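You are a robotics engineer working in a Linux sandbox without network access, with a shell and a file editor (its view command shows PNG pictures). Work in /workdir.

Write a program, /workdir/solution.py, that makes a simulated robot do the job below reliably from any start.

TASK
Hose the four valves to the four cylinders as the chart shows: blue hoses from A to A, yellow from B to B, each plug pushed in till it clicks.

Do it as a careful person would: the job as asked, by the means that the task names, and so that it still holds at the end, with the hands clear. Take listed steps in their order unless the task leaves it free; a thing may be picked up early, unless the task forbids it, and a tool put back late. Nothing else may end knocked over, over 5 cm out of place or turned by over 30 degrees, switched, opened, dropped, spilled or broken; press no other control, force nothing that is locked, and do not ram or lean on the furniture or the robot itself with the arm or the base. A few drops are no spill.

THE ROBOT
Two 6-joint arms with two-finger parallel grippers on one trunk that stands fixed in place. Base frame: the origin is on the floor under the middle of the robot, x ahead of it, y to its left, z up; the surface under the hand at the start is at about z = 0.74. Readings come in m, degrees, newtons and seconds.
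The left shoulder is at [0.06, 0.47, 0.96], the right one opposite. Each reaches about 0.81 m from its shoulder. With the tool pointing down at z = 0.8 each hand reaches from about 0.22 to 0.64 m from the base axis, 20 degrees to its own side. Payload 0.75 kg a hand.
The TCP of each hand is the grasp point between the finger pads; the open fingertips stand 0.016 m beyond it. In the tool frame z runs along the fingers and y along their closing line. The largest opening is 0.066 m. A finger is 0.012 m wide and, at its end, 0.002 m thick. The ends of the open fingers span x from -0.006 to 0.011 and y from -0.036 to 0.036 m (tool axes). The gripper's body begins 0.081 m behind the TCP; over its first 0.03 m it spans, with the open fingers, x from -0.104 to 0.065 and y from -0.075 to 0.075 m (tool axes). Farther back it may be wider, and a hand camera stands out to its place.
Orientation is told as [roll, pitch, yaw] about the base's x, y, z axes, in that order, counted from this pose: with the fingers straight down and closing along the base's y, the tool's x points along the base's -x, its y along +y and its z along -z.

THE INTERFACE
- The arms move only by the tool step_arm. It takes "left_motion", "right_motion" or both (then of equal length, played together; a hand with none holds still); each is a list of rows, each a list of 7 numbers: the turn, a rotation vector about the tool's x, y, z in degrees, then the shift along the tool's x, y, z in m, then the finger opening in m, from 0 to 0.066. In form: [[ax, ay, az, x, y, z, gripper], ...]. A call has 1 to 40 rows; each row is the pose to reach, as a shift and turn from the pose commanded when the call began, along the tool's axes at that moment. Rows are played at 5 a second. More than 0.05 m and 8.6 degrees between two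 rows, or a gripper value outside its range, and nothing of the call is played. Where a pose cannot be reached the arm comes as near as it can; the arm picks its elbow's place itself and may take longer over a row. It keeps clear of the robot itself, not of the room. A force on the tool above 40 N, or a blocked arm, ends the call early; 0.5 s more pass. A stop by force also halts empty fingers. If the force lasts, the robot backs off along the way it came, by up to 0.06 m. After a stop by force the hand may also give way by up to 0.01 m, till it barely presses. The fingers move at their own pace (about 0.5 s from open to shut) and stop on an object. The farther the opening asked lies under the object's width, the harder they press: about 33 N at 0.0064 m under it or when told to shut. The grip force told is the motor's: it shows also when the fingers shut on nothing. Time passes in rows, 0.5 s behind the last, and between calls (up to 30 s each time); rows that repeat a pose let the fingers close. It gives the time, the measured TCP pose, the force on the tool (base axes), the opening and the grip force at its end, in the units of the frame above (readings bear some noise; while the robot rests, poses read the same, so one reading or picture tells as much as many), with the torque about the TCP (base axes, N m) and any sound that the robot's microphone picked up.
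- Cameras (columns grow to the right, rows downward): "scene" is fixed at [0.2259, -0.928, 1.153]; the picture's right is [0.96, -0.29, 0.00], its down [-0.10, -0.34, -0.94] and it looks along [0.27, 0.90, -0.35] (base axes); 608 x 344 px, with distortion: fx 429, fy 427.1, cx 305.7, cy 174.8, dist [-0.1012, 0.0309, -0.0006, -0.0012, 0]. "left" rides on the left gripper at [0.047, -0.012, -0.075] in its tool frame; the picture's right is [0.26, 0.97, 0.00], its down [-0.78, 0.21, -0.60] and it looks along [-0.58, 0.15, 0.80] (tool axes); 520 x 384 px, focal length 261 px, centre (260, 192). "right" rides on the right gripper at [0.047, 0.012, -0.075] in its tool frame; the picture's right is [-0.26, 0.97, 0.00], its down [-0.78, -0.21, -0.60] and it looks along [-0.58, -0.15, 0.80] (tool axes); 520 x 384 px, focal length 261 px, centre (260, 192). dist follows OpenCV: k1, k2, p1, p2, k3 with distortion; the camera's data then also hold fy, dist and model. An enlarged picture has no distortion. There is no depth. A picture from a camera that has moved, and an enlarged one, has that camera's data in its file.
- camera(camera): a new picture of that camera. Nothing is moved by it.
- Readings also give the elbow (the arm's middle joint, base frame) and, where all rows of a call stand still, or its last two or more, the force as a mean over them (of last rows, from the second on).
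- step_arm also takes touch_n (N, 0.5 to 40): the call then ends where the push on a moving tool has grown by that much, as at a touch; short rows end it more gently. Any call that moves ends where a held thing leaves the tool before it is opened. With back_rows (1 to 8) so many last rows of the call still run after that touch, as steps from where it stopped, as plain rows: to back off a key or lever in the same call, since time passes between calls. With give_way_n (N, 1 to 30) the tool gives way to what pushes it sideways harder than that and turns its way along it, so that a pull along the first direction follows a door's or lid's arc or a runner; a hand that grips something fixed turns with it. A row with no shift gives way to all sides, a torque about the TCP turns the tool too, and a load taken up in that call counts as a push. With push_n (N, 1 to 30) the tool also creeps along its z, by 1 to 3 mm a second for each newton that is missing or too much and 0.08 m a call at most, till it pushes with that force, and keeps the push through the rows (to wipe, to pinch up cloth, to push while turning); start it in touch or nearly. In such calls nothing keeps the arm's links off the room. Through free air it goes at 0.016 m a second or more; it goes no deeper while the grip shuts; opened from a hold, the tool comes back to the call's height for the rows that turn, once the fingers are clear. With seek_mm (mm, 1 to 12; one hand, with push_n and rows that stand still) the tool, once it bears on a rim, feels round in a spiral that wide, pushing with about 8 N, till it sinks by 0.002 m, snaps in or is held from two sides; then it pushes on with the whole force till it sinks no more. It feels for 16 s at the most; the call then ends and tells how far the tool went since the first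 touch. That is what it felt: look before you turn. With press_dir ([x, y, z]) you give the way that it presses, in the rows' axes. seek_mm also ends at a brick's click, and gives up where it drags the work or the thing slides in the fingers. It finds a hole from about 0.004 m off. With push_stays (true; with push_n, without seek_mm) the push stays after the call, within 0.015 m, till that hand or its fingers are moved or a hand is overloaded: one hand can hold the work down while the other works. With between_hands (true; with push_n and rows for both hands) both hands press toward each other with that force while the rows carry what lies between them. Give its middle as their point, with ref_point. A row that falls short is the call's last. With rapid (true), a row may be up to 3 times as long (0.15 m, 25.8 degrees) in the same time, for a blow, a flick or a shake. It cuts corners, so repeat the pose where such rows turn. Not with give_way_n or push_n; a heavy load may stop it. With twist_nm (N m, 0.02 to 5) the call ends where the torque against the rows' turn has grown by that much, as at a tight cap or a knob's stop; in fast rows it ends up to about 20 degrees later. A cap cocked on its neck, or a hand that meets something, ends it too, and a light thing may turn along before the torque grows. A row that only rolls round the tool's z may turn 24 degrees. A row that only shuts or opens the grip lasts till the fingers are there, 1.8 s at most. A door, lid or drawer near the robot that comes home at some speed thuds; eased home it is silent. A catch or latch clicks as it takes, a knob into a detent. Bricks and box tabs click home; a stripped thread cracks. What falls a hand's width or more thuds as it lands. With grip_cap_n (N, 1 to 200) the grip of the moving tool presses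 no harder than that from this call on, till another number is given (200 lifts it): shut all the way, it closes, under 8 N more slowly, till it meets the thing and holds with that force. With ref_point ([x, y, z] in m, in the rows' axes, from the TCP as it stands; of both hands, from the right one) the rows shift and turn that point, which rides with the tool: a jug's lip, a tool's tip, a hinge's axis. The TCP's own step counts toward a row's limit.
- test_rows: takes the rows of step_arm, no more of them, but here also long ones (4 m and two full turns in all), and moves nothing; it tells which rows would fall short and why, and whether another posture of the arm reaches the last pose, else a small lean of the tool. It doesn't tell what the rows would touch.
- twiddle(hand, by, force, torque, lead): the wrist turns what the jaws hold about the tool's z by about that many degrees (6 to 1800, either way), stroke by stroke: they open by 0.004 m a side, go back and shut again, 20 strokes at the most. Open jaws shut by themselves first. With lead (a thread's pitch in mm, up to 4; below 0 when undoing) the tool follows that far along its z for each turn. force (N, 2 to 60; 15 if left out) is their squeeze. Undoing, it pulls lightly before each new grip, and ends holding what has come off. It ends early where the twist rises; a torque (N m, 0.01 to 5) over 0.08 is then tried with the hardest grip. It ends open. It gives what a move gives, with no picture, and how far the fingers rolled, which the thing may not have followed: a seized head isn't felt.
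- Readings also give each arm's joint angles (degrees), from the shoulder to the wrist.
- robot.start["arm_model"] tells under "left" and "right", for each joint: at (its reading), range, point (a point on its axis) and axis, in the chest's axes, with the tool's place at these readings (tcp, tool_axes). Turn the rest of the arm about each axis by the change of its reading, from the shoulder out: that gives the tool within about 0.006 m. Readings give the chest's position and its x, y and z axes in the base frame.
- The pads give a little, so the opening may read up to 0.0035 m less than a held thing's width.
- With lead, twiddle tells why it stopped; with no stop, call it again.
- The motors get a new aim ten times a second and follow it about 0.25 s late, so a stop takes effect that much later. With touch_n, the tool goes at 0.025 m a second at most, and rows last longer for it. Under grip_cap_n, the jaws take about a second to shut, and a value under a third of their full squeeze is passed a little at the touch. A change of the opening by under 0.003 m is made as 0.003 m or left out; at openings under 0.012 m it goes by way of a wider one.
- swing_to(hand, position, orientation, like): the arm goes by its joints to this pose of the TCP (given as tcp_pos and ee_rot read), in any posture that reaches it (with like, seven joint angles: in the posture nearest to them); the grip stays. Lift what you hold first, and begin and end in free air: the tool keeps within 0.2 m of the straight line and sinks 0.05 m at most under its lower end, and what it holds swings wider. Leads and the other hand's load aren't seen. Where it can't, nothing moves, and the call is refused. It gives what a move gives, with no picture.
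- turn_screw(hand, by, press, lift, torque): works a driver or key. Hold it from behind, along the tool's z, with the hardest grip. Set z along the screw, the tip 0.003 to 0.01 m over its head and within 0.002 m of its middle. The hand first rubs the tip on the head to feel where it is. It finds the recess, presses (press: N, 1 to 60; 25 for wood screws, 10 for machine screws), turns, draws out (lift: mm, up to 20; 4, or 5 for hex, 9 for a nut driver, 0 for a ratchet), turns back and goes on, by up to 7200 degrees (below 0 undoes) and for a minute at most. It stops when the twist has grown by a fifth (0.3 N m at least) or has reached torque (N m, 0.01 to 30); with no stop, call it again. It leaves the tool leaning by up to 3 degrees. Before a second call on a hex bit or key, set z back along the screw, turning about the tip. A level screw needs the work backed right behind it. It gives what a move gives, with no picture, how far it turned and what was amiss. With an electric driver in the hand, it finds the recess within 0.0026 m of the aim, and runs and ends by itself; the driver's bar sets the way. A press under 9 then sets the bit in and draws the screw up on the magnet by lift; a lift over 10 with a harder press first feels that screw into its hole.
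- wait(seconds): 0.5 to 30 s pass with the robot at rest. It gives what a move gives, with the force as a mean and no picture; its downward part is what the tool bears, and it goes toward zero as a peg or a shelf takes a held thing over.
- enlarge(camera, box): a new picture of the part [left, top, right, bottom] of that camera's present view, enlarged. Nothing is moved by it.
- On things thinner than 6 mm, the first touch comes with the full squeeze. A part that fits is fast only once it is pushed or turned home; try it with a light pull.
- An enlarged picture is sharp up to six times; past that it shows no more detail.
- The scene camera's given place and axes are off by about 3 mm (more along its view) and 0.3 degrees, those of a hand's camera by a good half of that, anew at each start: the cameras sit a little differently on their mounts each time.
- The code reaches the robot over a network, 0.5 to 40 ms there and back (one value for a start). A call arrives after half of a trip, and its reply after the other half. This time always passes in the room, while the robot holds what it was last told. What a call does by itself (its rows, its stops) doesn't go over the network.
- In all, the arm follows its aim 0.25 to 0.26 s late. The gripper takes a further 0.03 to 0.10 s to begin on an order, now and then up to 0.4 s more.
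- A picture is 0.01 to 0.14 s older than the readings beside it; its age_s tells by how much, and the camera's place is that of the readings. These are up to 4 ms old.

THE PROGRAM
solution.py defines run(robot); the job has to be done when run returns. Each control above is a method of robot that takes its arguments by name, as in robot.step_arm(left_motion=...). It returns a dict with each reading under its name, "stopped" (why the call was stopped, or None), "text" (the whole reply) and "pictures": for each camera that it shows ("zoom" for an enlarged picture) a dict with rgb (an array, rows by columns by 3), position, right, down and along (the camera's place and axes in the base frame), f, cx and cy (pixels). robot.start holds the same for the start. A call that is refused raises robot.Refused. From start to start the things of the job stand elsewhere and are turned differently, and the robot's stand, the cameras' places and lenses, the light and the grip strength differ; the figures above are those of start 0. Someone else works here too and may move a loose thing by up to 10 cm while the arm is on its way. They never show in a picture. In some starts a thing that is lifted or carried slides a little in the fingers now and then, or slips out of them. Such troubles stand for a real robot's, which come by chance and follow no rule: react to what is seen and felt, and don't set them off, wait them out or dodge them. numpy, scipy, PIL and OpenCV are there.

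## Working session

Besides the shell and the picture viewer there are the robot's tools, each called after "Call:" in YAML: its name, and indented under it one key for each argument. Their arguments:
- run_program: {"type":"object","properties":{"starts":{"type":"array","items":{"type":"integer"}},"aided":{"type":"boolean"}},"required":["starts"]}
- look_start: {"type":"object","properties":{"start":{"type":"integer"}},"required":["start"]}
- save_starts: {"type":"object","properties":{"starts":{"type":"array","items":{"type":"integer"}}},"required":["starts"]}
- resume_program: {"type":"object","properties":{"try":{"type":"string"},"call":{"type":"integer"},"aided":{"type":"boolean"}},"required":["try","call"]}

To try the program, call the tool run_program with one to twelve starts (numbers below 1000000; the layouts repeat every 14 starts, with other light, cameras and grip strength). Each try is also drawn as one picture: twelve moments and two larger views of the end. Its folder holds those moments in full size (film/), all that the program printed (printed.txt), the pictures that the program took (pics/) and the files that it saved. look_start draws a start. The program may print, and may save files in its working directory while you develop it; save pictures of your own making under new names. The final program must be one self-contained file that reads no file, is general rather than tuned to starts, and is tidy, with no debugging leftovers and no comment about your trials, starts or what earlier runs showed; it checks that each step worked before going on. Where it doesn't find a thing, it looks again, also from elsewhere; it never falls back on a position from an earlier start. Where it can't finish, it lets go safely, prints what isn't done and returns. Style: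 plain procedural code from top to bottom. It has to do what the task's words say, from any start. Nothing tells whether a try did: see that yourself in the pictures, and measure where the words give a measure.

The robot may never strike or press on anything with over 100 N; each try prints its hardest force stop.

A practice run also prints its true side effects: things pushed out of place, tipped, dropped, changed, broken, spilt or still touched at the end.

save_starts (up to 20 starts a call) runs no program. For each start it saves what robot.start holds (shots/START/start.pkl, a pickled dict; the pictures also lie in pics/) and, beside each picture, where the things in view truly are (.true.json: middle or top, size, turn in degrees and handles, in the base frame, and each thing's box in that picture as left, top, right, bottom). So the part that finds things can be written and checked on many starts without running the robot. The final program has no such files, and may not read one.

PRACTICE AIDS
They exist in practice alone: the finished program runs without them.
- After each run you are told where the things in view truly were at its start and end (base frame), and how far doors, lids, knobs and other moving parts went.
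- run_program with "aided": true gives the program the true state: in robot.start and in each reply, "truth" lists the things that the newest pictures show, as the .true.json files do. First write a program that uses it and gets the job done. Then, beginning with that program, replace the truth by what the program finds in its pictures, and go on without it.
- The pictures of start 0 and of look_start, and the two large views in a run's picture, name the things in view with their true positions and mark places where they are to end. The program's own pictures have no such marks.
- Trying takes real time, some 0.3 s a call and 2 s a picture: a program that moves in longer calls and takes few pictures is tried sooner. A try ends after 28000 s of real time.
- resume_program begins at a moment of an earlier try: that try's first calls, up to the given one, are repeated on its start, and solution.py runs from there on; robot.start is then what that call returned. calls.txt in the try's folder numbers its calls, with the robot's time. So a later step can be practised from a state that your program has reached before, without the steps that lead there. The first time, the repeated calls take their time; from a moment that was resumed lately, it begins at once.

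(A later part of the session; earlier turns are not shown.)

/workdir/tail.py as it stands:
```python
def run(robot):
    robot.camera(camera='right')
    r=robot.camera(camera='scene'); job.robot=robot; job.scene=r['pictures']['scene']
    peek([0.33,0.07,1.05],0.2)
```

```bash
cd /workdir && ls && cat mk.sh && cat src/a_arm.py
```

```text
D.pkl
D2.pkl
board.py
cal.py
dev.py
dev_tail.py
fitdims.py
fitq.py
fitq2.py
ld.py
lib.py
lib0.py
lib1.py
lib2.py
m.png
m_scene.png
mk.sh
mont.py
pics
plug.py
runs
shots
sim.py
solution.py
src
start0
state1.pkl
t.py
tail.py
tail_ins.py
tl.py
#!/bin/bash
# usage: mk.sh tail.py  -> solution.py ; also lib.py (no tail)
cat src/[a-w]_*.py > lib.py
cat lib.py dev_tail.py $1 > solution.py
"""Hoses four valves to four cylinders with two arms.

Both arms are first calibrated against the plate, so that they work in one true frame. For each
hose, one hand takes a plug off the table and lets the other plug hang, the second hand takes that
one, and each hand pushes its plug home. Lengths are in metres and angles in degrees.
"""
import functools
import itertools
from types import SimpleNamespace

import cv2
import numpy as np
from scipy.optimize import least_squares, linear_sum_assignment
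from scipy.spatial.transform import Rotation

MM = 0.001
TABLE = 0.74
UP = np.array([0.0, 0.0, 1.0])
HANDS = ("left", "right")
OTHER = {"left": "right", "right": "left"}
SIDE = {"left": 1, "right": -1}

job = SimpleNamespace()


# ---------------------------------------------------------------- geometry

def unit(v):
    v = np.asarray(v, float)
    return v / np.linalg.norm(v, axis=-1, keepdims=True)


def rot_y(angle):
    c, s = np.cos(np.radians(angle)), np.sin(np.radians(angle))
    return np.array([[c, 0, s], [0, 1, 0], [-s, 0, c]])


def rot_z(angle):
    c, s = np.cos(np.radians(angle)), np.sin(np.radians(angle))
    return np.array([[c, -s, 0], [s, c, 0], [0, 0, 1]])


def rot(vector):
    return cv2.Rodrigues(np.radians(np.asarray(vector, float)))[0]


def turn(A, B):
    """The rotation vector that takes axes A to axes B, in A's axes."""
    return Rotation.from_matrix(A.T @ B).as_rotvec(degrees=True)


def angle_between(a, b):
    return np.degrees(np.arccos(np.clip(unit(a) @ unit(b), -1, 1)))


def level(azimuth):
    return rot_z(azimuth)[:, 0]


def azimuth_of(v):
    return np.degrees(np.arctan2(v[1], v[0]))


def wrap(angle):
    return (angle + 180) % 360 - 180


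def slanted(axis, toward, slant):
    """Tool axes whose z leans from `axis` toward `toward`, with the camera on the side of `axis`."""
    toward = unit(toward - axis * (axis @ toward))
    c, s = np.cos(np.radians(slant)), np.sin(np.radians(slant))
    x, z = s * axis - c * toward, c * axis + s * toward
    return np.c_[x, np.cross(z, x), z]


# ---------------------------------------------------------------- the arms

UPPER_ARM, FOREARM, HAND_LENGTH = np.array([0.0595, 0, 0.3]), 0.3, 0.1998
JOINT_LOW = np.array([-170, -100, 25, -170, 12, -170])
JOINT_HIGH = np.array([170, 68, 172, 170, 122, 170])
JOINT_PLAY = np.array([0.22, 0.1, 0.5, 0.17, 0.17, 0.23])
JOINT_SAG = np.array([0, 2.4, 1.4, 3.8, 2.1, 0])  # degrees for a metre of lever
JOINT_STIFFNESS = np.array([43, 265, 227, 78, 45, 10.4])  # N m for a radian
TOOL_DOWN = np.diag([-1.0, 1.0, -1.0])
WIDE_OPEN = 0.066


def shoulder(hand):
    return np.array([0.06, 0.47 * SIDE[hand], 0.96])


def heading(hand, point):
    return azimuth_of(point - shoulder(hand))


def read_pose(hand, q):
    """The tool pose that the robot reports at joint readings q."""
    s = -SIDE[hand]
    R = rot_z(s * q[0]) @ rot_y(q[1])
    p = shoulder(hand) + R @ UPPER_ARM
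    R = R @ rot_y(q[2])
    p = p + R[:, 2] * FOREARM
    R = R @ rot_z(s * q[3]) @ rot_y(q[4]) @ rot_z(s * q[5])
    return p + R[:, 2] * HAND_LENGTH, R


def read_joints(hand, p, R):
    """Both wrist postures that give this reported pose; none if it is out of reach."""
    s, upper = -SIDE[hand], np.linalg.norm(UPPER_ARM)
    w = p - R[:, 2] * HAND_LENGTH - shoulder(hand)
    cosine = (w @ w - upper ** 2 - FOREARM ** 2) / (2 * upper * FOREARM)
    if abs(cosine) > 1:
        return []
    bend, crank = np.arccos(cosine), np.arctan2(UPPER_ARM[0], UPPER_ARM[2])
    lift = np.arctan2(np.hypot(w[0], w[1]), w[2]) - np.arctan2(FOREARM * np.sin(bend), upper + FOREARM * cosine)
    yaw, pitch, elbow = azimuth_of(w), np.degrees(lift - crank), np.degrees(bend + crank)
    M = (rot_z(yaw) @ rot_y(pitch + elbow)).T @ R
    swivel, wrist, roll = azimuth_of(M[:, 2]), angle_between(M[:, 2], UP), azimuth_of([-M[2, 0], M[2, 1]])
    return [np.array([s * yaw, pitch, elbow, s * wrap(swivel + flip), sign * wrist, s * wrap(roll + flip)])
            for flip, sign in ((0, 1), (180, -1))]


def nearest(postures, q):
    return min(postures, key=lambda c: np.abs(c - q).sum())


def true_pose(hand, q, errors=None):
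    """The tool's true pose; errors are six joint offsets and the shift and turn of the shoulder."""
    e = job.arm[hand].errors if errors is None else errors
    p, R = read_pose(hand, q + e[:6])
    B = rot(e[9:12])
    return shoulder(hand) + e[6:9] * MM + B @ (p - shoulder(hand)), B @ R


def posture(hand, p, R):
    """The joint readings, with the wrist bent the usual way, that put the tool truly at this pose; or None."""
    e = job.arm[hand].errors
    B = rot(e[9:12])
    found = read_joints(hand, shoulder(hand) + B.T @ (p - shoulder(hand) - e[6:9] * MM), B.T @ R)
    return found[0] - e[:6] if found else None


def ease(q):
    """By how many degrees a posture keeps off the joints' ends, the full stretch and the wrist's dead point."""
    return -np.inf if q is None else min((q - JOINT_LOW).min(), (JOINT_HIGH - q).min())


def reported(hand):
    R = Rotation.from_euler("xyz", job.reply[hand + "_ee_rot"], degrees=True).as_matrix() @ TOOL_DOWN
    return np.array(job.reply[hand + "_tcp_pos"]), R


def joints(hand):
    q = np.delete(job.reply[hand + "_joint angles"], 2)
    return nearest(read_joints(hand, *reported(hand)) or [q], q)


def pose(hand):
    return true_pose(hand, joints(hand))


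def opening(hand):
    return job.reply[hand + "_opening"]


def jacobian(hand, q):
    """The tool's shift and turn for a radian of each joint."""
    p, R = read_pose(hand, q)
    moved = [read_pose(hand, q + np.degrees(d)) for d in 1e-5 * np.eye(6)]
    return np.array([np.r_[a - p, (A @ R.T)[[2, 0, 1], [1, 2, 0]]] for a, A in moved]).T / 1e-5


def lead(hand, q, way=0):
    """How far the command has to lead the joints against gravity, and against friction when they turn that way."""
    lever = jacobian(hand, q)[2]
    return JOINT_SAG * lever + way * (JOINT_PLAY + [0, 1.17 * abs(lever[1]), 0, 0, 0, 0])


# ---------------------------------------------------------------- motion

def play(paths, **options):
    """Plays lists of commanded joint angles, one list for each moving hand; False if it is stopped."""
    length = max(len(path) for path in paths.values())
    for first in range(0, length, 40):
        motions = {}
        for hand, path in paths.items():
            arm, path = job.arm[hand], (list(path) + [path[-1]] * length)[first:min(first + 40, length)]
            p0, R0 = read_pose(hand, arm.command)
            motions[hand + "_motion"] = [np.r_[turn(R0, R), R0.T @ (p - p0), arm.opening].tolist()
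                                         for p, R in (read_pose(hand, q) for q in path)]
            arm.command = path[-1]
        job.reply = job.robot.step_arm(**motions, **options)
        note('play', {h: job.arm[h].command for h in paths})  #DEV
        job.sounds += job.reply.get("heard") or ""
        if job.reply["stopped"]:
            print('STOP', job.reply['time_s'], job.reply["stopped"])  #DEV
            for hand in paths:
                job.arm[hand].command = joints(hand)
            return False
    for hand in paths:  #DEV
        if np.abs(job.arm[hand].command - joints(hand)).max() > 15: print('BRANCH', hand, job.arm[hand].command, joints(hand))  #DEV
    return True


def swing(hand, q):
    """Goes to a posture by a move that also makes the commanded pose known."""
    command = q + lead(hand, q)
    p, R = read_pose(hand, command)
    angles = Rotation.from_matrix(R @ TOOL_DOWN).as_euler("xyz", degrees=True)
    job.reply = job.robot.swing_to(hand=hand, position=p.tolist(), orientation=angles.tolist(),
                                   like=np.insert(command, 2, 0).tolist())
    job.arm[hand].command = joints(hand) if job.reply["stopped"] else command


def row_size(hand, start, end, step):
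    (a, A), (b, B) = read_pose(hand, start), read_pose(hand, end)
    return max(np.linalg.norm(b - a) / step, np.linalg.norm(turn(A, B)) / 8, np.abs(end - start).max() / 12)


def rows_needed(hand, start, end, step):
    path = np.linspace(start, end, 5)
    return int(4.2 * max(row_size(hand, a, b, step) for a, b in zip(path, path[1:]))) + 1


def straight(hand, start, end, count):
    """Postures between two that keep the TCP on a straight line while the wrist's joints turn evenly."""
    path = np.linspace(start, end, count + 1)[1:]
    for q, goal in zip(path, np.linspace(read_pose(hand, start)[0], read_pose(hand, end)[0], count + 1)[1:]):
        for _ in range(3):
            J = jacobian(hand, q)[:3, :3]
            q[:3] += np.degrees(np.linalg.solve(J.T @ J + 0.003 * np.eye(3), J.T @ (goal - read_pose(hand, q)[0])))
            q[:3] = np.clip(q[:3], np.minimum(JOINT_LOW, end)[:3], np.maximum(JOINT_HIGH, end)[:3])
    return path


def travel(routes, step=0.035):
    """Moves one or both arms through lists of postures, leg by leg in step with each other."""
    paths = {hand: [job.arm[hand].command] for hand in routes}
    for leg in range(max(len(route) for route in routes.values())):
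        ends = {hand: route[min(leg, len(route) - 1)] for hand, route in routes.items()}
        ends = {hand: q + lead(hand, q) for hand, q in ends.items()}
        count = max(rows_needed(hand, paths[hand][-1], ends[hand], step) for hand in routes)
        while True:
            legs = {hand: [path[-1], *straight(hand, path[-1], ends[hand], count)] for hand, path in paths.items()}
            if all(row_size(hand, a, b, 1.3 * step) < 1 for hand in legs for a, b in zip(legs[hand], legs[hand][1:])):
                break
            count += count // 4 + 1
        for hand, path in paths.items():
            path.extend(legs[hand][1:])
            job.arm[hand].bias = np.zeros(6)
    return play({hand: path[1:] + path[-1:] for hand, path in paths.items()})


def follow(hand, route, step=0.008):
    """Moves an arm closely through postures, making up for each joint's friction."""
    arm, last = job.arm[hand], joints(hand)
    path = [arm.command]
    for goal in route:
        arm.way = np.where(np.abs(goal - last) > 0.02, np.sign(goal - last), arm.way)
        for q in np.linspace(last, goal, rows_needed(hand, last, goal, step) + 1)[1:]:
            end = q + lead(hand, q, arm.way) + arm.bias
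            path.extend(np.linspace(path[-1], end, rows_needed(hand, path[-1], end, 0.03) + 1)[1:])
        last = goal
    return play({hand: path[1:] + path[-1:]})


def settle(hand, p, R, along):
    """Comes to a true pose with each joint turning the way it will go on along that direction."""
    goal = posture(hand, p, R)
    run_up = goal - 0.4 * np.where(posture(hand, p - 0.005 * along, R) <= goal, 1, -1)
    follow(hand, [run_up, (run_up + goal) / 2, goal], 0.012)
    note('settle', hand, (pose(hand)[0] - p) * 1000, joints(hand) - goal)  #DEV
    job.arm[hand].bias += 0.4 * np.clip(goal - joints(hand), -1, 1)


def press(hand, q, point, force, rows=3):
    """Leads the joints past a posture so far that a force, and no twist, bears on a point."""
    arm = job.arm[hand]
    torques = jacobian(hand, q).T @ np.r_[force, np.cross(point - true_pose(hand, q)[0], force)]
    end = q + lead(hand, q, np.sign(torques)) + arm.bias + np.degrees(torques / JOINT_STIFFNESS)
    rows = max(rows, rows_needed(hand, arm.command, end, 0.015))
    return play({hand: np.linspace(arm.command, end, rows + 1)[1:]})


def glide(hand, p, R, step=0.008):
    """Goes in a straight line to a true pose."""
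    start, axes = pose(hand)
    count = int(np.linalg.norm(p - start) / step) + 1
    return follow(hand, [posture(hand, start + k * (p - start), axes @ rot(k * turn(axes, R)))
                         for k in np.arange(1, count + 1) / count], 1.5 * step)


def grip(hand, width):
    job.arm[hand].opening = width
    play({hand: [job.arm[hand].command] * 3})


def begin(robot):
    job.robot, job.reply, job.arm, job.views = robot, robot.start, {}, []
    job.plate, job.sounds = None, ""
    for hand in HANDS:
        p, R = reported(hand)
        picture = robot.start["pictures"][hand]
        mount = R.T @ (picture["position"] - p), R.T @ np.c_[picture["right"], picture["down"], picture["along"]]
        job.arm[hand] = SimpleNamespace(command=joints(hand), opening=WIDE_OPEN, mount=mount, errors=np.zeros(18),
                                        way=np.zeros(6), bias=np.zeros(6), plug=None)


# ---------------------------------------------------------------- pictures

def camera_pose(hand, q, errors=None):
    """A hand camera's true place and axes; the last six errors are the shift and turn of its mount."""
    e = job.arm[hand].errors if errors is None else errors
    p, R = true_pose(hand, q, e)
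    place, axes = job.arm[hand].mount
    return p + R @ (place + e[12:15] * MM), R @ rot(e[15:18]) @ axes


def developed(hand, shot):
    """A hand camera's picture with the true pose from which it was taken."""
    place, axes = job.arm[hand].mount
    R = np.c_[shot["right"], shot["down"], shot["along"]] @ axes.T
    q = nearest(read_joints(hand, shot["position"] - R @ place, R) or [joints(hand)], joints(hand))
    return SimpleNamespace(rgb=shot["rgb"], f=shot["f"], centre=np.array([shot["cx"], shot["cy"]]),
                           q=q, camera=camera_pose(hand, q))


def shoot(hand):
    return developed(hand, job.robot.camera(camera=hand)["pictures"][hand])


def close_up(hand, point, radius):
    """An enlarged picture round a point, or as near to it as the camera sees."""
    whole = job.robot.start["pictures"][hand]
    place, axes = camera_pose(hand, joints(hand))
    x, size = (point - place) @ axes, np.array(whole["rgb"].shape[1::-1])
    scale = whole["f"] / max(x[2], MM)
    half = size / 2 * np.clip(2 * radius * scale / size[1], 1 / 6, 1)
    middle = np.clip(x[:2] * scale + [whole["cx"], whole["cy"]], half, size - half)
    box = np.rint(np.r_[middle - half, middle + half]).astype(int).tolist()
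    return developed(hand, job.robot.enlarge(camera=hand, box=box)["pictures"]["zoom"])


def project(picture, points, camera=None):
    place, axes = camera or picture.camera
    x = (points - place) @ axes
    return x[..., :2] / np.maximum(x[..., 2:], 1e-6) * picture.f + picture.centre


def rays(picture, pixels, camera=None):
    return np.c_[(pixels - picture.centre) / picture.f, np.ones(len(pixels))] @ (camera or picture.camera)[1].T


def inside(picture, pixels, margin=0):
    return np.all((pixels > margin) & (pixels < np.array(picture.rgb.shape[1::-1]) - margin), axis=-1)


def smooth(image, sigma):
    return cv2.GaussianBlur(image.astype(np.float32), (0, 0), sigma)


def sample(image, pixels):
    u = np.clip(pixels - 0.5, -9, 9999).astype(np.float32)
    return cv2.remap(image, u[..., 0], u[..., 1], cv2.INTER_LINEAR, borderMode=cv2.BORDER_REPLICATE)


def aimed(hand, R, target, distance, pixel=(0, -60)):
    """Where the tool must be for its camera to see the target at a pixel, counted from the middle."""
    place, axes = job.arm[hand].mount
    return target - R @ (place + distance * axes @ unit([*pixel, job.robot.start["pictures"][hand]["f"]]))


def peak_offset(before, at, after):
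    return np.clip(0.5 * (before - after) / np.minimum(before - 2 * at + after, -1e-6), -1, 1)
```

```bash
cd /workdir && cat src/b_plate.py
```

```text
# ---------------------------------------------------------------- the plate

# The plate's frame starts on the table under the middle of its near edge. Its parts are in mm.
VALVE_Y, CYLINDER_Y = (72, 24, -24, -72), (120, 40, -40, -120)
VALVE_X, CYLINDER_X = {"A": 92.5, "B": 46.5}, {"A": 166.5, "B": 244.6}
VALVE_TOP, CYLINDER_TOP = 53.0, 54.3
PLATE_LENGTH, PLATE_HALF_WIDTH = 296.4, 162.0
PLATE_MIDDLE = np.array([130, 0, 40]) * MM
SHADES = dict(table=(115, 118, 118), plate=(105, 103, 100), metal=(150, 148, 145), barrel=(150, 148, 145),
              blue=(40, 90, 145), black=(25, 25, 25), white=(200, 198, 190), orange=(215, 175, 135),
              collar=(185, 185, 183), hole=(70, 70, 70), steel=(95, 92, 88))


def plate_parts():
    """Boxes (x0, x1, y0, y1, z0, z1, shade) and upright rounds (x, y, radius, z0, z1, shade)."""
    boxes = [(0, PLATE_LENGTH, -PLATE_HALF_WIDTH, PLATE_HALF_WIDTH, 0, 6, "plate"),
             (31.4, 107, -97.2, 97.2, 6, 14.8, "metal")]
    rounds, ports = [], []
    for y in VALVE_Y:
        boxes += [(33.5, 105, y - 13.7, y + 13.7, 14.8, 35.7, "blue"),
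                  (5.6, 33.5, y - 13.7, y + 13.7, 10.8, 35.7, "black"),
                  (8.3, 28.7, y - 13.3, y + 13.3, 35.7, 35.8, "white")]
        ports += [(x, y, VALVE_TOP) for x in VALVE_X.values()]
    for y in CYLINDER_Y:
        boxes += [(x - 11.8, x + 11.8, y - 14.7, y + 14.7, 6, 35.4, "metal") for x in CYLINDER_X.values()]
        boxes += [(x - 8.2, x + 8.2, y + 18.8, y + 35.2, 6, 6.1, "white") for x in (166.6, 281.1)]
        boxes += [(178.3, 232.8, y - 11.8, y + 11.8, 11, 29.4, "barrel"),
                  (199.5, 221.8, y - 28.2, y + 28.2, 35.3, 35.8, "orange")]
        ports += [(x, y, CYLINDER_TOP) for x in CYLINDER_X.values()]
    for x, y, top in ports:
        rounds += [(x, y, 7.7, 35.5, top - 2.5, "steel"), (x, y, 8.1, top - 2.5, top, "collar"),
                   (x, y, 3.4, top, top + 0.05, "hole")]
    for s in (-1, 1):
        boxes += [(x - 9.2, x + 9.2, s * 116.1 - 9.2, s * 116.1 + 9.2, 6, 6.1, "white") for x in VALVE_X.values()]
        rounds += [(x, s * 147.8, 5.1, 6, 9.4, "black") for x in (13.6, 109.5)]
    return boxes, rounds


def plate_model():
    """The parts as arrays, with points and tangents along their upper edges."""
    boxes, rounds = plate_parts()
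    edges = []
    for x0, x1, y0, y1, _, z, shade in boxes:
        corners = np.array([[x0, y0, z], [x1, y0, z], [x1, y1, z], [x0, y1, z]], float)
        for a, b in zip(corners, np.roll(corners, -1, axis=0)):
            count = max(3, int(np.linalg.norm(b - a) / (12 if shade == "plate" else 4)))
            if shade != "barrel":
                edges += [(point, unit(b - a)) for point in np.linspace(a, b, count + 2)[1:-1]]
    for x, y, radius, _, z, shade in rounds:
        if shade != "steel":
            edges += [([x, y, z] + radius * level(a), level(a + 90)) for a in range(0, 360, 30)]
    names = [part[-1] for part in boxes + rounds] + ["table"]
    return SimpleNamespace(boxes=np.array([b[:6] for b in boxes]) * MM, rounds=np.array([r[:5] for r in rounds]) * MM,
                           names=np.array(names), shades=np.array([SHADES[name] for name in names], float),
                           points=np.array([e[0] for e in edges]) * MM, tangents=np.array([e[1] for e in edges]))


PLATE = plate_model()


def cast(origin, directions):
    """For each ray in the plate's frame: how far it gets, which part it meets, and whether on its top."""
    d = np.where(np.abs(directions) < 1e-9, 1e-9, directions)
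    a, b = ((PLATE.boxes[:, k::2] - origin)[None] / d[:, None] for k in (0, 1))
    low = np.minimum(a, b)
    enter = low.max(2)
    on_box = np.where((enter <= np.maximum(a, b).min(2)) & (enter > 0), enter, np.inf)
    box_top = low[:, :, 2] >= enter
    offset = origin[:2] - PLATE.rounds[:, :2]
    square, cross = (d[:, :2] ** 2).sum(1)[:, None], d[:, :2] @ offset.T
    gap = cross ** 2 - square * ((offset ** 2).sum(1) - PLATE.rounds[:, 2] ** 2)
    root = np.sqrt(np.maximum(gap, 0))
    a, b = ((PLATE.rounds[:, k] - origin[2]) / d[:, 2:] for k in (3, 4))
    enter = np.maximum((-cross - root) / square, np.minimum(a, b))
    leave = np.minimum((-cross + root) / square, np.maximum(a, b))
    on_round = np.where((gap > 0) & (enter <= leave) & (enter > 0), enter, np.inf)
    distance = np.c_[on_box, on_round, np.full(len(d), 1e3)]
    top = np.c_[box_top, np.minimum(a, b) >= enter, np.ones(len(d), bool)]
    ray, part = np.arange(len(d)), distance.argmin(1)
    return distance[ray, part], part, top[ray, part]


def visible_edges(picture, camera):
    """Edge points that should show, with their normals in the picture and the contrast to expect."""
    shown = np.flatnonzero(inside(picture, project(picture, PLATE.points, camera), 4))
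    shown = shown[cast(camera[0], PLATE.points[shown] - camera[0])[0] > 0.995]
    points = PLATE.points[shown]
    pixels = project(picture, points, camera)
    normals = unit(project(picture, points + 1e-4 * PLATE.tangents[shown], camera) - pixels)[:, ::-1] * [1, -1]
    contrast, grey = 0, True
    for side in (1, -1):
        _, part, top = cast(camera[0], rays(picture, pixels + 1.2 * side * normals, camera))
        contrast = contrast + side * np.log(PLATE.shades[part] * np.where(top, 1, 0.65)[:, None] + 15)
        grey = grey & np.isin(PLATE.names[part], ["metal", "barrel", "plate", "table"])
    strong = (np.linalg.norm(contrast, axis=1) > 0.5) & ~grey
    return points[strong], normals[strong], contrast[strong]


def find_edges(image, pixels, normals, contrast, search):
    """How far along each normal the expected edge lies, and how clear it is."""
    steps = np.arange(-search - 2, search + 2.01, 0.5)
    strip = sample(image, pixels[:, None] + steps[None, :, None] * normals[:, None])
    steps, size, rows = steps[2:-2], np.linalg.norm(contrast, axis=1), np.arange(len(pixels))
    change = np.log(strip[:, 4:] + 15) - np.log(strip[:, :-4] + 15)
    score = np.einsum("ijk,ik->ij", change, contrast / size[:, None])
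    score -= 0.5 * np.sqrt(np.maximum((change ** 2).sum(2) - score ** 2, 0))
    peaks = (score >= np.roll(score, 1, 1)) & (score >= np.roll(score, -1, 1))
    best = (np.minimum(score, 0.45 * size[:, None]) * (1 - 0.5 * (steps / search) ** 2) * peaks).argmax(1)
    clear = np.clip((score[rows, best] / size - 0.08) / 0.2, 0, 1)
    slope = np.einsum("ijk,ik->ij", strip[:, 4:] - strip[:, :-4], contrast)
    best = np.where(np.abs(np.arange(len(steps)) - best[:, None]) <= 2, slope, -np.inf).argmax(1)
    best = np.clip(best, 1, len(steps) - 2)
    return steps[best] + 0.5 * peak_offset(*(slope[rows, best + k] for k in (-1, 0, 1))), clear


def track_plate(picture, camera, searches=(10, 7, 5, 3, 2, 2)):
    """Refines a camera's pose in the plate's frame; also gives how many edge points fit, and their share."""
    def nudged(x):
        R = rot(np.degrees(x[3:]))
        return pivot + R @ (camera[0] - pivot) + x[:3], R @ camera[1]

    image, total = smooth(picture.rgb, 0.7), np.zeros(6)
    for search in searches:
        points, normals, contrast = visible_edges(picture, camera)
        if len(points) < 60:
            return camera, 0, 0
        pixels, pivot = project(picture, points, camera), points.mean(0)
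        offsets, clear = find_edges(image, pixels, normals, contrast, search)
        goals = pixels + normals * offsets[:, None]
        stiffness = np.diag(np.repeat([search / 0.01, search / 0.08], 3) ** 2)
        for spread in (0.6, 0.6, 0.3, 0.3):
            pixels = project(picture, points, camera)
            miss = ((goals - pixels) * normals).sum(1)
            J = np.stack([((project(picture, points, nudged(x)) - pixels) * normals).sum(1) / 1e-4
                          for x in 1e-4 * np.eye(6)], 1)
            weights = clear / (1 + (miss / (search * spread)) ** 2) ** 2
            x = np.linalg.solve(J.T @ (J * weights[:, None]) + stiffness, J.T @ (weights * miss) - stiffness @ total)
            total += x
            camera = nudged(x)
    fitting = (clear * (np.abs(miss) < 1)).sum()
    return camera, fitting, fitting / len(points)


def spot_plate(picture):
    """A rough pose of the plate, from the blue valves and the orange tags."""
    cell = 0.004
    xs, ys = np.arange(0.1, 0.9, cell), np.arange(-0.45, 0.45, cell)
    pixels = project(picture, np.stack(np.meshgrid(xs, ys, [TABLE + 0.035], indexing="ij"), -1)[:, :, 0])
    seen = inside(picture, pixels)
    flat = sample(smooth(np.log(picture.rgb + 15.0), 0.8), pixels)
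    hue = flat[..., 2] - flat[..., 0]
    hue -= np.median(hue[seen]) if seen.any() else 0
    maps = dict(blue=np.clip((hue - 0.3) / 0.2, 0, 1), orange=np.clip((-hue - 0.12) / 0.1, 0, 1) * (hue > -0.7))
    grid = np.stack(np.meshgrid(*[np.arange(-48, 49) * cell] * 2, indexing="ij"), -1)
    best = (-np.inf,)
    for yaw in range(-30, 31, 2):
        x, y = np.moveaxis(grid @ rot_z(yaw)[:2, :2] + PLATE_MIDDLE[:2], -1, 0)
        score = 0
        for name, found in maps.items():
            mask = smooth(sum((x > b[0]) & (x < b[1]) & (y > b[2]) & (y < b[3])
                              for b in PLATE.boxes[PLATE.names[:len(PLATE.boxes)] == name]), 1)
            score = score + cv2.filter2D(np.float32(found * seen), -1, mask - 0.8 * smooth(mask, 4),
                                         borderType=cv2.BORDER_CONSTANT)
        i, j = np.unravel_index(score.argmax(), score.shape)
        if score[i, j] > best[0]:
            best = score[i, j], np.array([xs[i], ys[j], TABLE]) - PLATE_MIDDLE[0] * level(yaw), rot_z(yaw)
    return best[1:]


def on_plate(x, y, z):
    return job.plate[0] + job.plate[1] @ np.array([x, y, z]) * MM


def note_plate(hand, picture, rough=False):
    """Measures the plate in a hand's picture and keeps that for the calibration; False if it doesn't show."""
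    guesses = [job.plate] if job.plate else []
    if rough:
        origin, axes = spot_plate(picture)
        pitch = VALVE_Y[0] - VALVE_Y[1]
        guesses += [(origin + axes @ [x * MM, y * MM, 0], axes)
                    for x, y in ((0, 0), (10, 0), (-10, 0), (0, 10), (0, -10), (0, pitch), (0, -pitch))]
    place, look = picture.camera
    camera, fitting, share = max((track_plate(picture, (axes.T @ (place - origin), axes.T @ look))
                                  for origin, axes in guesses), key=lambda result: result[1])
    if share < 0.6: print('  plate', hand, int(fitting), round(share, 2))  #DEV
    if fitting < 200 or share < 0.42:
        return False
    job.views.append((hand, picture.q, camera))
    return True


def calibrate():
    """Fits both arms' errors and the plate's pose to all views of the plate; gives the misses in mm."""
    spread = np.r_[500, 500, 1, 0.1, 0.1, 30, np.tile(np.repeat([3, 3, 2, 0.3, 1.5, 0.2], 3), 2)]
    noise = np.repeat([0.3, 0.06], 3)

    def unpack(x):
        return (x[:3] * MM + [0.3, 0, TABLE], rot(x[3:6])), dict(zip(HANDS, x[6:].reshape(2, -1)))

    def misses(x):
        (origin, axes), errors = unpack(x)
        rows = []
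        for hand, q, (seen_place, seen_look) in job.views:
            place, look = camera_pose(hand, q, errors[hand])
            R = look @ seen_look.T
            shift = place + R @ (PLATE_MIDDLE - seen_place) - origin - axes @ PLATE_MIDDLE
            rows.append(np.r_[shift / MM, np.degrees(cv2.Rodrigues(axes.T @ R)[0][:, 0])])
        return np.array(rows)

    x, weights = np.zeros(len(spread)), np.ones((len(job.views), 1))
    for _ in range(3):
        x = least_squares(lambda x: np.r_[(weights * misses(x) / noise).ravel(), x / spread], x, method="lm",
                          x_scale=np.minimum(spread, 3), ftol=1e-4).x
        weights = 1 / np.sqrt(1 + (misses(x) / noise / 3) ** 2).max(1, keepdims=True)
    job.plate, errors = unpack(x)
    for hand in HANDS:
        job.arm[hand].errors = errors[hand]
    if len(job.views) >= 14: print('  calibrated', np.round(x[:6], 2), np.round(np.linalg.norm(misses(x)[:, :3], axis=1), 1))  #DEV
    return np.linalg.norm(misses(x)[:, :3], axis=1)
```

```bash
cd /workdir && cat src/c_plug.py
```

```text
# ---------------------------------------------------------------- plugs in pictures

# A plug is given by the middle of its coloured sleeve and its axis, which points to the steel stem.
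SLEEVE_RADIUS, SLEEVE_HALF, STEM_END = np.array([6.4, 11, 22]) * MM
HOLE_RADIUS = 3.5 * MM
SLEEVE_SIDE, COLOUR_EDGE, STEEL = range(3)
# Flanks as (from, to, radius there, radius there, points, kind); in mm along the axis.
FLANKS = ((-9, 9, 6.4, 6.4, 10, SLEEVE_SIDE), (14, 20, 3, 3, 5, STEEL), (-13.5, -18, 4.03, 3.19, 4, STEEL))


def tint(rgb, colour):
    r, g, b = np.moveaxis(rgb, -1, 0)
    return b - r if colour == "blue" else np.minimum(r, 1.25 * g) - b


def colour_map(picture, colour):
    """For each pixel, from 0 to 1, how surely it has a hose's colour."""
    rgb = smooth(picture.rgb, 0.7)
    return np.clip((tint(rgb, colour) / (rgb.max(2) + 20) - 0.3) / 0.2, 0, 1)


def in_fingers(points, width):
    """Which points, in the tool frame, lie inside the fingers."""
    x, y, back = points[..., 0], np.abs(points[..., 1]) - width / 2, 16.5 * MM - points[..., 2]
    return (back > 0) & (y > -0.5 * MM) & (y < 3 * MM + 0.43 * back) & (np.abs(x - 2.5 * MM) < 5.5 * MM + 0.25 * back)


def outline(eye, centre, axis):
    """Points, tangents, outward directions and kinds along a plug's outline as seen from the eye."""
    height = (eye - centre) @ axis
    distance = np.linalg.norm(eye - centre - axis * height)
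    front = unit(eye - centre - axis * height)
    across = np.cross(axis, front)
    rows = []
    for start, end, first, last, count, kind in FLANKS:
        for station, radius in zip(np.linspace(start, end, count) * MM, np.linspace(first, last, count) * MM):
            k = min(radius / distance, 1)
            rows += [(centre + station * axis + radius * (side * np.sqrt(1 - k * k) * across + k * front),
                      axis, side * across, kind) for side in (-1, 1)]
    rim, ends, middle = np.linspace(-66, 66, 12), np.r_[-75:-45:10, 55:85:10], np.linspace(-40, 40, 6)
    arcs = [(10.7, 6.43, rim, 1, COLOUR_EDGE)] if height < SLEEVE_HALF else [(11, 6.1, 180 + ends, 1, COLOUR_EDGE)]
    if height > -SLEEVE_HALF:
        arcs += [(-11, 6.1, rim, -1, COLOUR_EDGE)]
    else:
        arcs += [(-11, 6.1, 180 + ends, -1, COLOUR_EDGE), (-11, 4.5, middle, -1, COLOUR_EDGE)]
    arcs += [(-19, 3, middle * 0.6, 1, COLOUR_EDGE) if height > -19 * MM else (-19, 2, middle, 1, COLOUR_EDGE),
             (22, 2.2, middle + 180 * (height > STEM_END), 1, STEEL)]
    for station, radius, angles, facing, kind in arcs:
        rows += [(centre + station * MM * axis + radius * MM * (np.sin(a) * across + np.cos(a) * front),
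                  np.cos(a) * across - np.sin(a) * front, facing * axis, kind) for a in np.radians(angles)]
    return [np.array(column) for column in zip(*rows)]


def plug_edges(picture, layers, centre, axis, search, holder):
    """Outline points of a plug with the edges that the picture shows near them."""
    eye = picture.camera[0]
    points, tangents, outwards, kinds = outline(eye, centre, axis)
    per_metre = picture.f / np.linalg.norm(centre - eye)
    trust = np.array([0.3, 0.4, 0.25 if search < 1.1 * MM else 0.01])
    search = max(2, search * per_metre)
    pixels = project(picture, points)
    normals = unit(project(picture, points + 1e-5 * tangents) - pixels)[:, ::-1] * [1, -1]
    normals *= np.sign(((project(picture, points + 1e-5 * outwards) - pixels) * normals).sum(1))[:, None]
    steps = np.arange(-search - 1.5, search + 1.6, 0.5)
    strip = sample(layers, pixels[:, None] + steps[None, :, None] * normals[:, None])
    drop, steps, rows = strip[:, :-4] - strip[:, 4:], steps[2:-2], np.arange(len(points))
    steel = (kinds == STEEL)[:, None]
    slope = np.where(steel, np.abs(drop[..., 1]), drop[..., 0])
    score = np.where(steel, slope / (strip[..., 1].max(1, keepdims=True) + 20), drop[..., 2])
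    best = (score * (1 - 0.5 * (steps / search) ** 2)).argmax(1)
    weights = np.clip((score[rows, best] - 0.03) / 0.1, 0, 1) * trust[kinds]
    best = np.where(np.abs(np.arange(len(steps)) - best[:, None]) <= 2, slope, -np.inf).argmax(1)
    best = np.clip(best, 1, len(steps) - 2)
    offsets = steps[best] + 0.5 * peak_offset(*(slope[rows, best + k] for k in (-1, 0, 1)))
    shown = inside(picture, pixels, 2)
    if holder:
        p, R = holder
        sight = points[:, None] + unit(eye - points)[:, None] * np.linspace(0, 0.02, 11)[:, None]
        shown &= ~in_fingers((sight - p) @ R, 2 * SLEEVE_RADIUS).any(1)
    return SimpleNamespace(picture=picture, points=points[shown], normals=normals[shown], kinds=kinds[shown],
                           goals=(pixels + normals * offsets[:, None])[shown], weights=weights[shown],
                           search=search, noise=max(0.5, 0.1 * MM * per_metre), per_metre=per_metre)


def fit_plug(pictures, colour, centre, axis, prior, holder=None, searches=(2, 1.4, 1, 0.7, 0.5)):
    """Fits a plug to its outline in pictures. prior(centre, axis) gives further misses, in spreads.

    Also gives the share of the outline that fits."""
    def moved(x):
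        R = rot(x[3:5] @ hinges)
        return centre + x[:3] * MM, R @ axis, R

    def misses(x):
        c, a, R = moved(x)
        girth = 0.12 * MM * x[5]  # the sleeve has facets, so its width changes as it rolls
        return np.concatenate([(((project(e.picture, c + (e.points - centre) @ R.T) - e.goals) * e.normals).sum(1)
                                + girth * e.per_metre * (e.kinds == SLEEVE_SIDE)) / e.noise for e in edges]
                              + [prior(c, a), x[5:]])

    blurred = [smooth(picture.rgb, 0.8) for picture in pictures]
    layers = [np.dstack([tint(rgb, colour), rgb.mean(2), tint(rgb, colour) / (rgb.max(2) + 20)]) for rgb in blurred]
    for search in searches:
        edges = [plug_edges(picture, layer, centre, axis, search * MM, holder)
                 for picture, layer in zip(pictures, layers)]
        clear = np.concatenate([e.weights for e in edges])
        width = np.concatenate([np.full(len(e.points), e.search / e.noise) for e in edges])
        hinges, x = np.linalg.svd(axis[None])[2][1:], np.zeros(6)
        for spread in (0.7, 0.7, 0.4, 0.4):
            miss = misses(x)
            J = np.stack([(misses(x + d) - miss) / 1e-3 for d in 1e-3 * np.eye(6)], 1)
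            weights = np.ones(len(miss))
            weights[:len(clear)] = clear / (1 + (miss[:len(clear)] / (width * spread)) ** 2) ** 2
            x -= np.linalg.solve(J.T @ (J * weights[:, None]) + 1e-4 * np.eye(6), J.T @ (weights * miss))
        centre, axis, _ = moved(x)
    fitting = (np.abs(miss[:len(clear)]) < 2.5) & (clear > 0.03)
    job.edges = edges  #DEV
    return centre, axis, fitting.sum() / max(len(fitting), 20)


def fit_hole(picture, port):
    """Where the dark hole of a port lies near its expected place, and the share of its rim that shows."""
    image, centre = smooth(picture.rgb, 0.7), port
    radial = np.array([level(a) for a in range(0, 360, 10)])
    per_mm = picture.f * MM / np.linalg.norm(port - picture.camera[0])
    for search in np.array([2.5, 2, 1.2, 0.6, 0.4]) * per_mm:
        pixels = project(picture, centre + HOLE_RADIUS * radial)
        normals = unit(np.roll(pixels, 1, 0) - np.roll(pixels, -1, 0))[:, ::-1] * [1, -1]
        normals *= np.sign(((pixels - pixels.mean(0)) * normals).sum(1))[:, None]
        offsets, clear = find_edges(image, pixels, normals, np.full(radial.shape, 0.9), search)
        goals, clear = pixels + normals * offsets[:, None], clear * inside(picture, pixels, 3)

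        def misses(x):
            miss = ((project(picture, port + x * MM + HOLE_RADIUS * radial) - goals) * normals).sum(1)
            return np.r_[clear * miss / (0.08 * per_mm), x / 2]

        found = least_squares(misses, (centre - port) / MM, loss="cauchy", f_scale=4 * search / per_mm)
        centre = port + found.x * MM
    return centre, np.mean((clear > 0.5) & (np.abs(found.fun[:-3]) < 2))


def silhouette(picture, centre, axis, start, end, radius):
    across = unit(np.cross(axis, centre - picture.camera[0]))
    a = np.arange(16)[:, None] * np.pi / 8
    ring = radius * (np.cos(a) * across + np.sin(a) * np.cross(axis, across))
    ends = np.r_[centre + start * axis + ring, centre + end * axis + ring]
    return cv2.convexHull(project(picture, ends).astype(np.float32))[:, 0]


def spot_plug(picture, colour, centre, axis, radius, turns=(0,), scales=(1,)):
    """The best match of a plug's silhouette within a radius of where it is expected: score, centre, axis."""
    eye, look = picture.camera
    depth = (centre - eye) @ look[:, 2]
    shrink = min(1, depth / picture.f / MM)
    found = cv2.resize(colour_map(picture, colour), None, fx=shrink, fy=shrink, interpolation=cv2.INTER_AREA)
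    expected = project(picture, centre)
    pixels = (np.dstack(np.meshgrid(*map(np.arange, found.shape[::-1]))) + 0.5) / shrink
    off = np.linalg.norm(pixels - expected, axis=2) * depth / (radius * picture.f)
    best = (-np.inf, centre, axis)
    for scale, angle in itertools.product(scales, turns):
        c, a, half = eye + (centre - eye) * scale, rot(unit(centre - eye) * angle) @ axis, int(45 / min(scale, 1))
        masks = []
        for part in np.array([(-11, 11, 6.5), (-13.5, 13.5, 9), (-20, 20, 3), (-28, -22, 2)]) * MM:
            masks.append(np.zeros((2 * half + 1,) * 2, np.uint8))
            corners = (silhouette(picture, c, a, *part) - expected) * shrink + half
            cv2.fillConvexPoly(masks[-1], np.int32(corners * 16), 255, cv2.LINE_AA, 4)
        sleeve, halo, steel, hose = np.float32(masks)
        parts = sleeve, np.maximum(halo - sleeve, 0), np.maximum(steel - sleeve, 0), hose
        template = sum(weight * part / max(part.sum(), 255) for weight, part in zip((1, -0.7, -0.3, 0.15), parts))
        score = cv2.filter2D(found, -1, template, borderType=cv2.BORDER_CONSTANT)
        score = np.where(off < 1, score - 0.1 * off ** 2, -9)
        at = np.unravel_index(score.argmax(), score.shape)
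        if score[at] > best[0]:
            best = score[at], eye + rays(picture, pixels[at][None])[0] * depth * scale, a
    return best


def lying(centre, axis):
    """The prior for a plug that lies on the table."""
    return np.array([(centre[2] - on_plate(0, 0, 0)[2] - SLEEVE_RADIUS) / (0.7 * MM), axis[2] / 0.03])


def tail_lead(picture, found, centre, axis):
    """How much more the hose's colour runs on behind a plug than in front of it."""
    along, across = np.meshgrid(np.arange(22, 42) * MM, np.arange(-2, 3) * MM)
    sideways = unit(np.cross(axis, centre - picture.camera[0]))
    behind, ahead = (sample(found, project(picture, centre + way * along[..., None] * axis
                                           + across[..., None] * sideways)).max(0).mean() for way in (-1, 1))
    return behind - ahead


def plugs_on_table(picture, colour):
    """The plugs that lie on the table, each with how much hose lies where the fingers would come down."""
    xs, ys = np.arange(0.1, 0.95, MM), np.arange(-0.7, 0.7, MM)
    ground = np.stack(np.meshgrid(xs, ys, [on_plate(0, 0, 0)[2] + SLEEVE_RADIUS], indexing="ij"), -1)[:, :, 0]
    pixels, local = project(picture, ground), (ground - job.plate[0]) @ job.plate[1] / MM
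    free = (np.abs(local[..., 1]) > PLATE_HALF_WIDTH - 25) | (local[..., 0] < 0) | (local[..., 0] > PLATE_LENGTH)
    found = colour_map(picture, colour)
    thick = cv2.blur(sample(found, pixels) * inside(picture, pixels) * free, (9, 9))
    _, _, stats, middles = cv2.connectedComponentsWithStats(np.uint8(thick > 0.85))
    plugs = []
    for j, i in np.rint(middles[1:][stats[1:, 4] >= 15]).astype(int):
        score, centre, axis = spot_plug(picture, colour, ground[i, j], level(0), 0.008, range(0, 180, 15))
        sight = centre - picture.camera[0]
        centre, axis, _ = fit_plug([picture], colour, centre, unit(axis - sight * axis[2] / sight[2]), lying)
        lead = tail_lead(picture, found, centre, axis)
        centre, axis, share = fit_plug([picture], colour, centre, axis if lead > 0 else -axis, lying)
        if 0: print('  plug', np.round(centre, 3), round(azimuth_of(axis)), round(score, 2), round(share, 2), round(lead, 2))  #DEV
        if score > 0.5 and share > 0.5 and abs(lead) > 0.15:
            along, across = np.meshgrid(np.arange(-22, 9) * MM, np.r_[-22:-9, 10:23] * MM)
            beside = centre + along[..., None] * axis + across[..., None] * np.cross(UP, axis)
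            clutter = sample(found, project(picture, beside)).mean() + 0.2 * max(0, 0.7 - abs(lead))
            plugs.append(SimpleNamespace(centre=centre, axis=axis, clutter=clutter))
    return plugs
```

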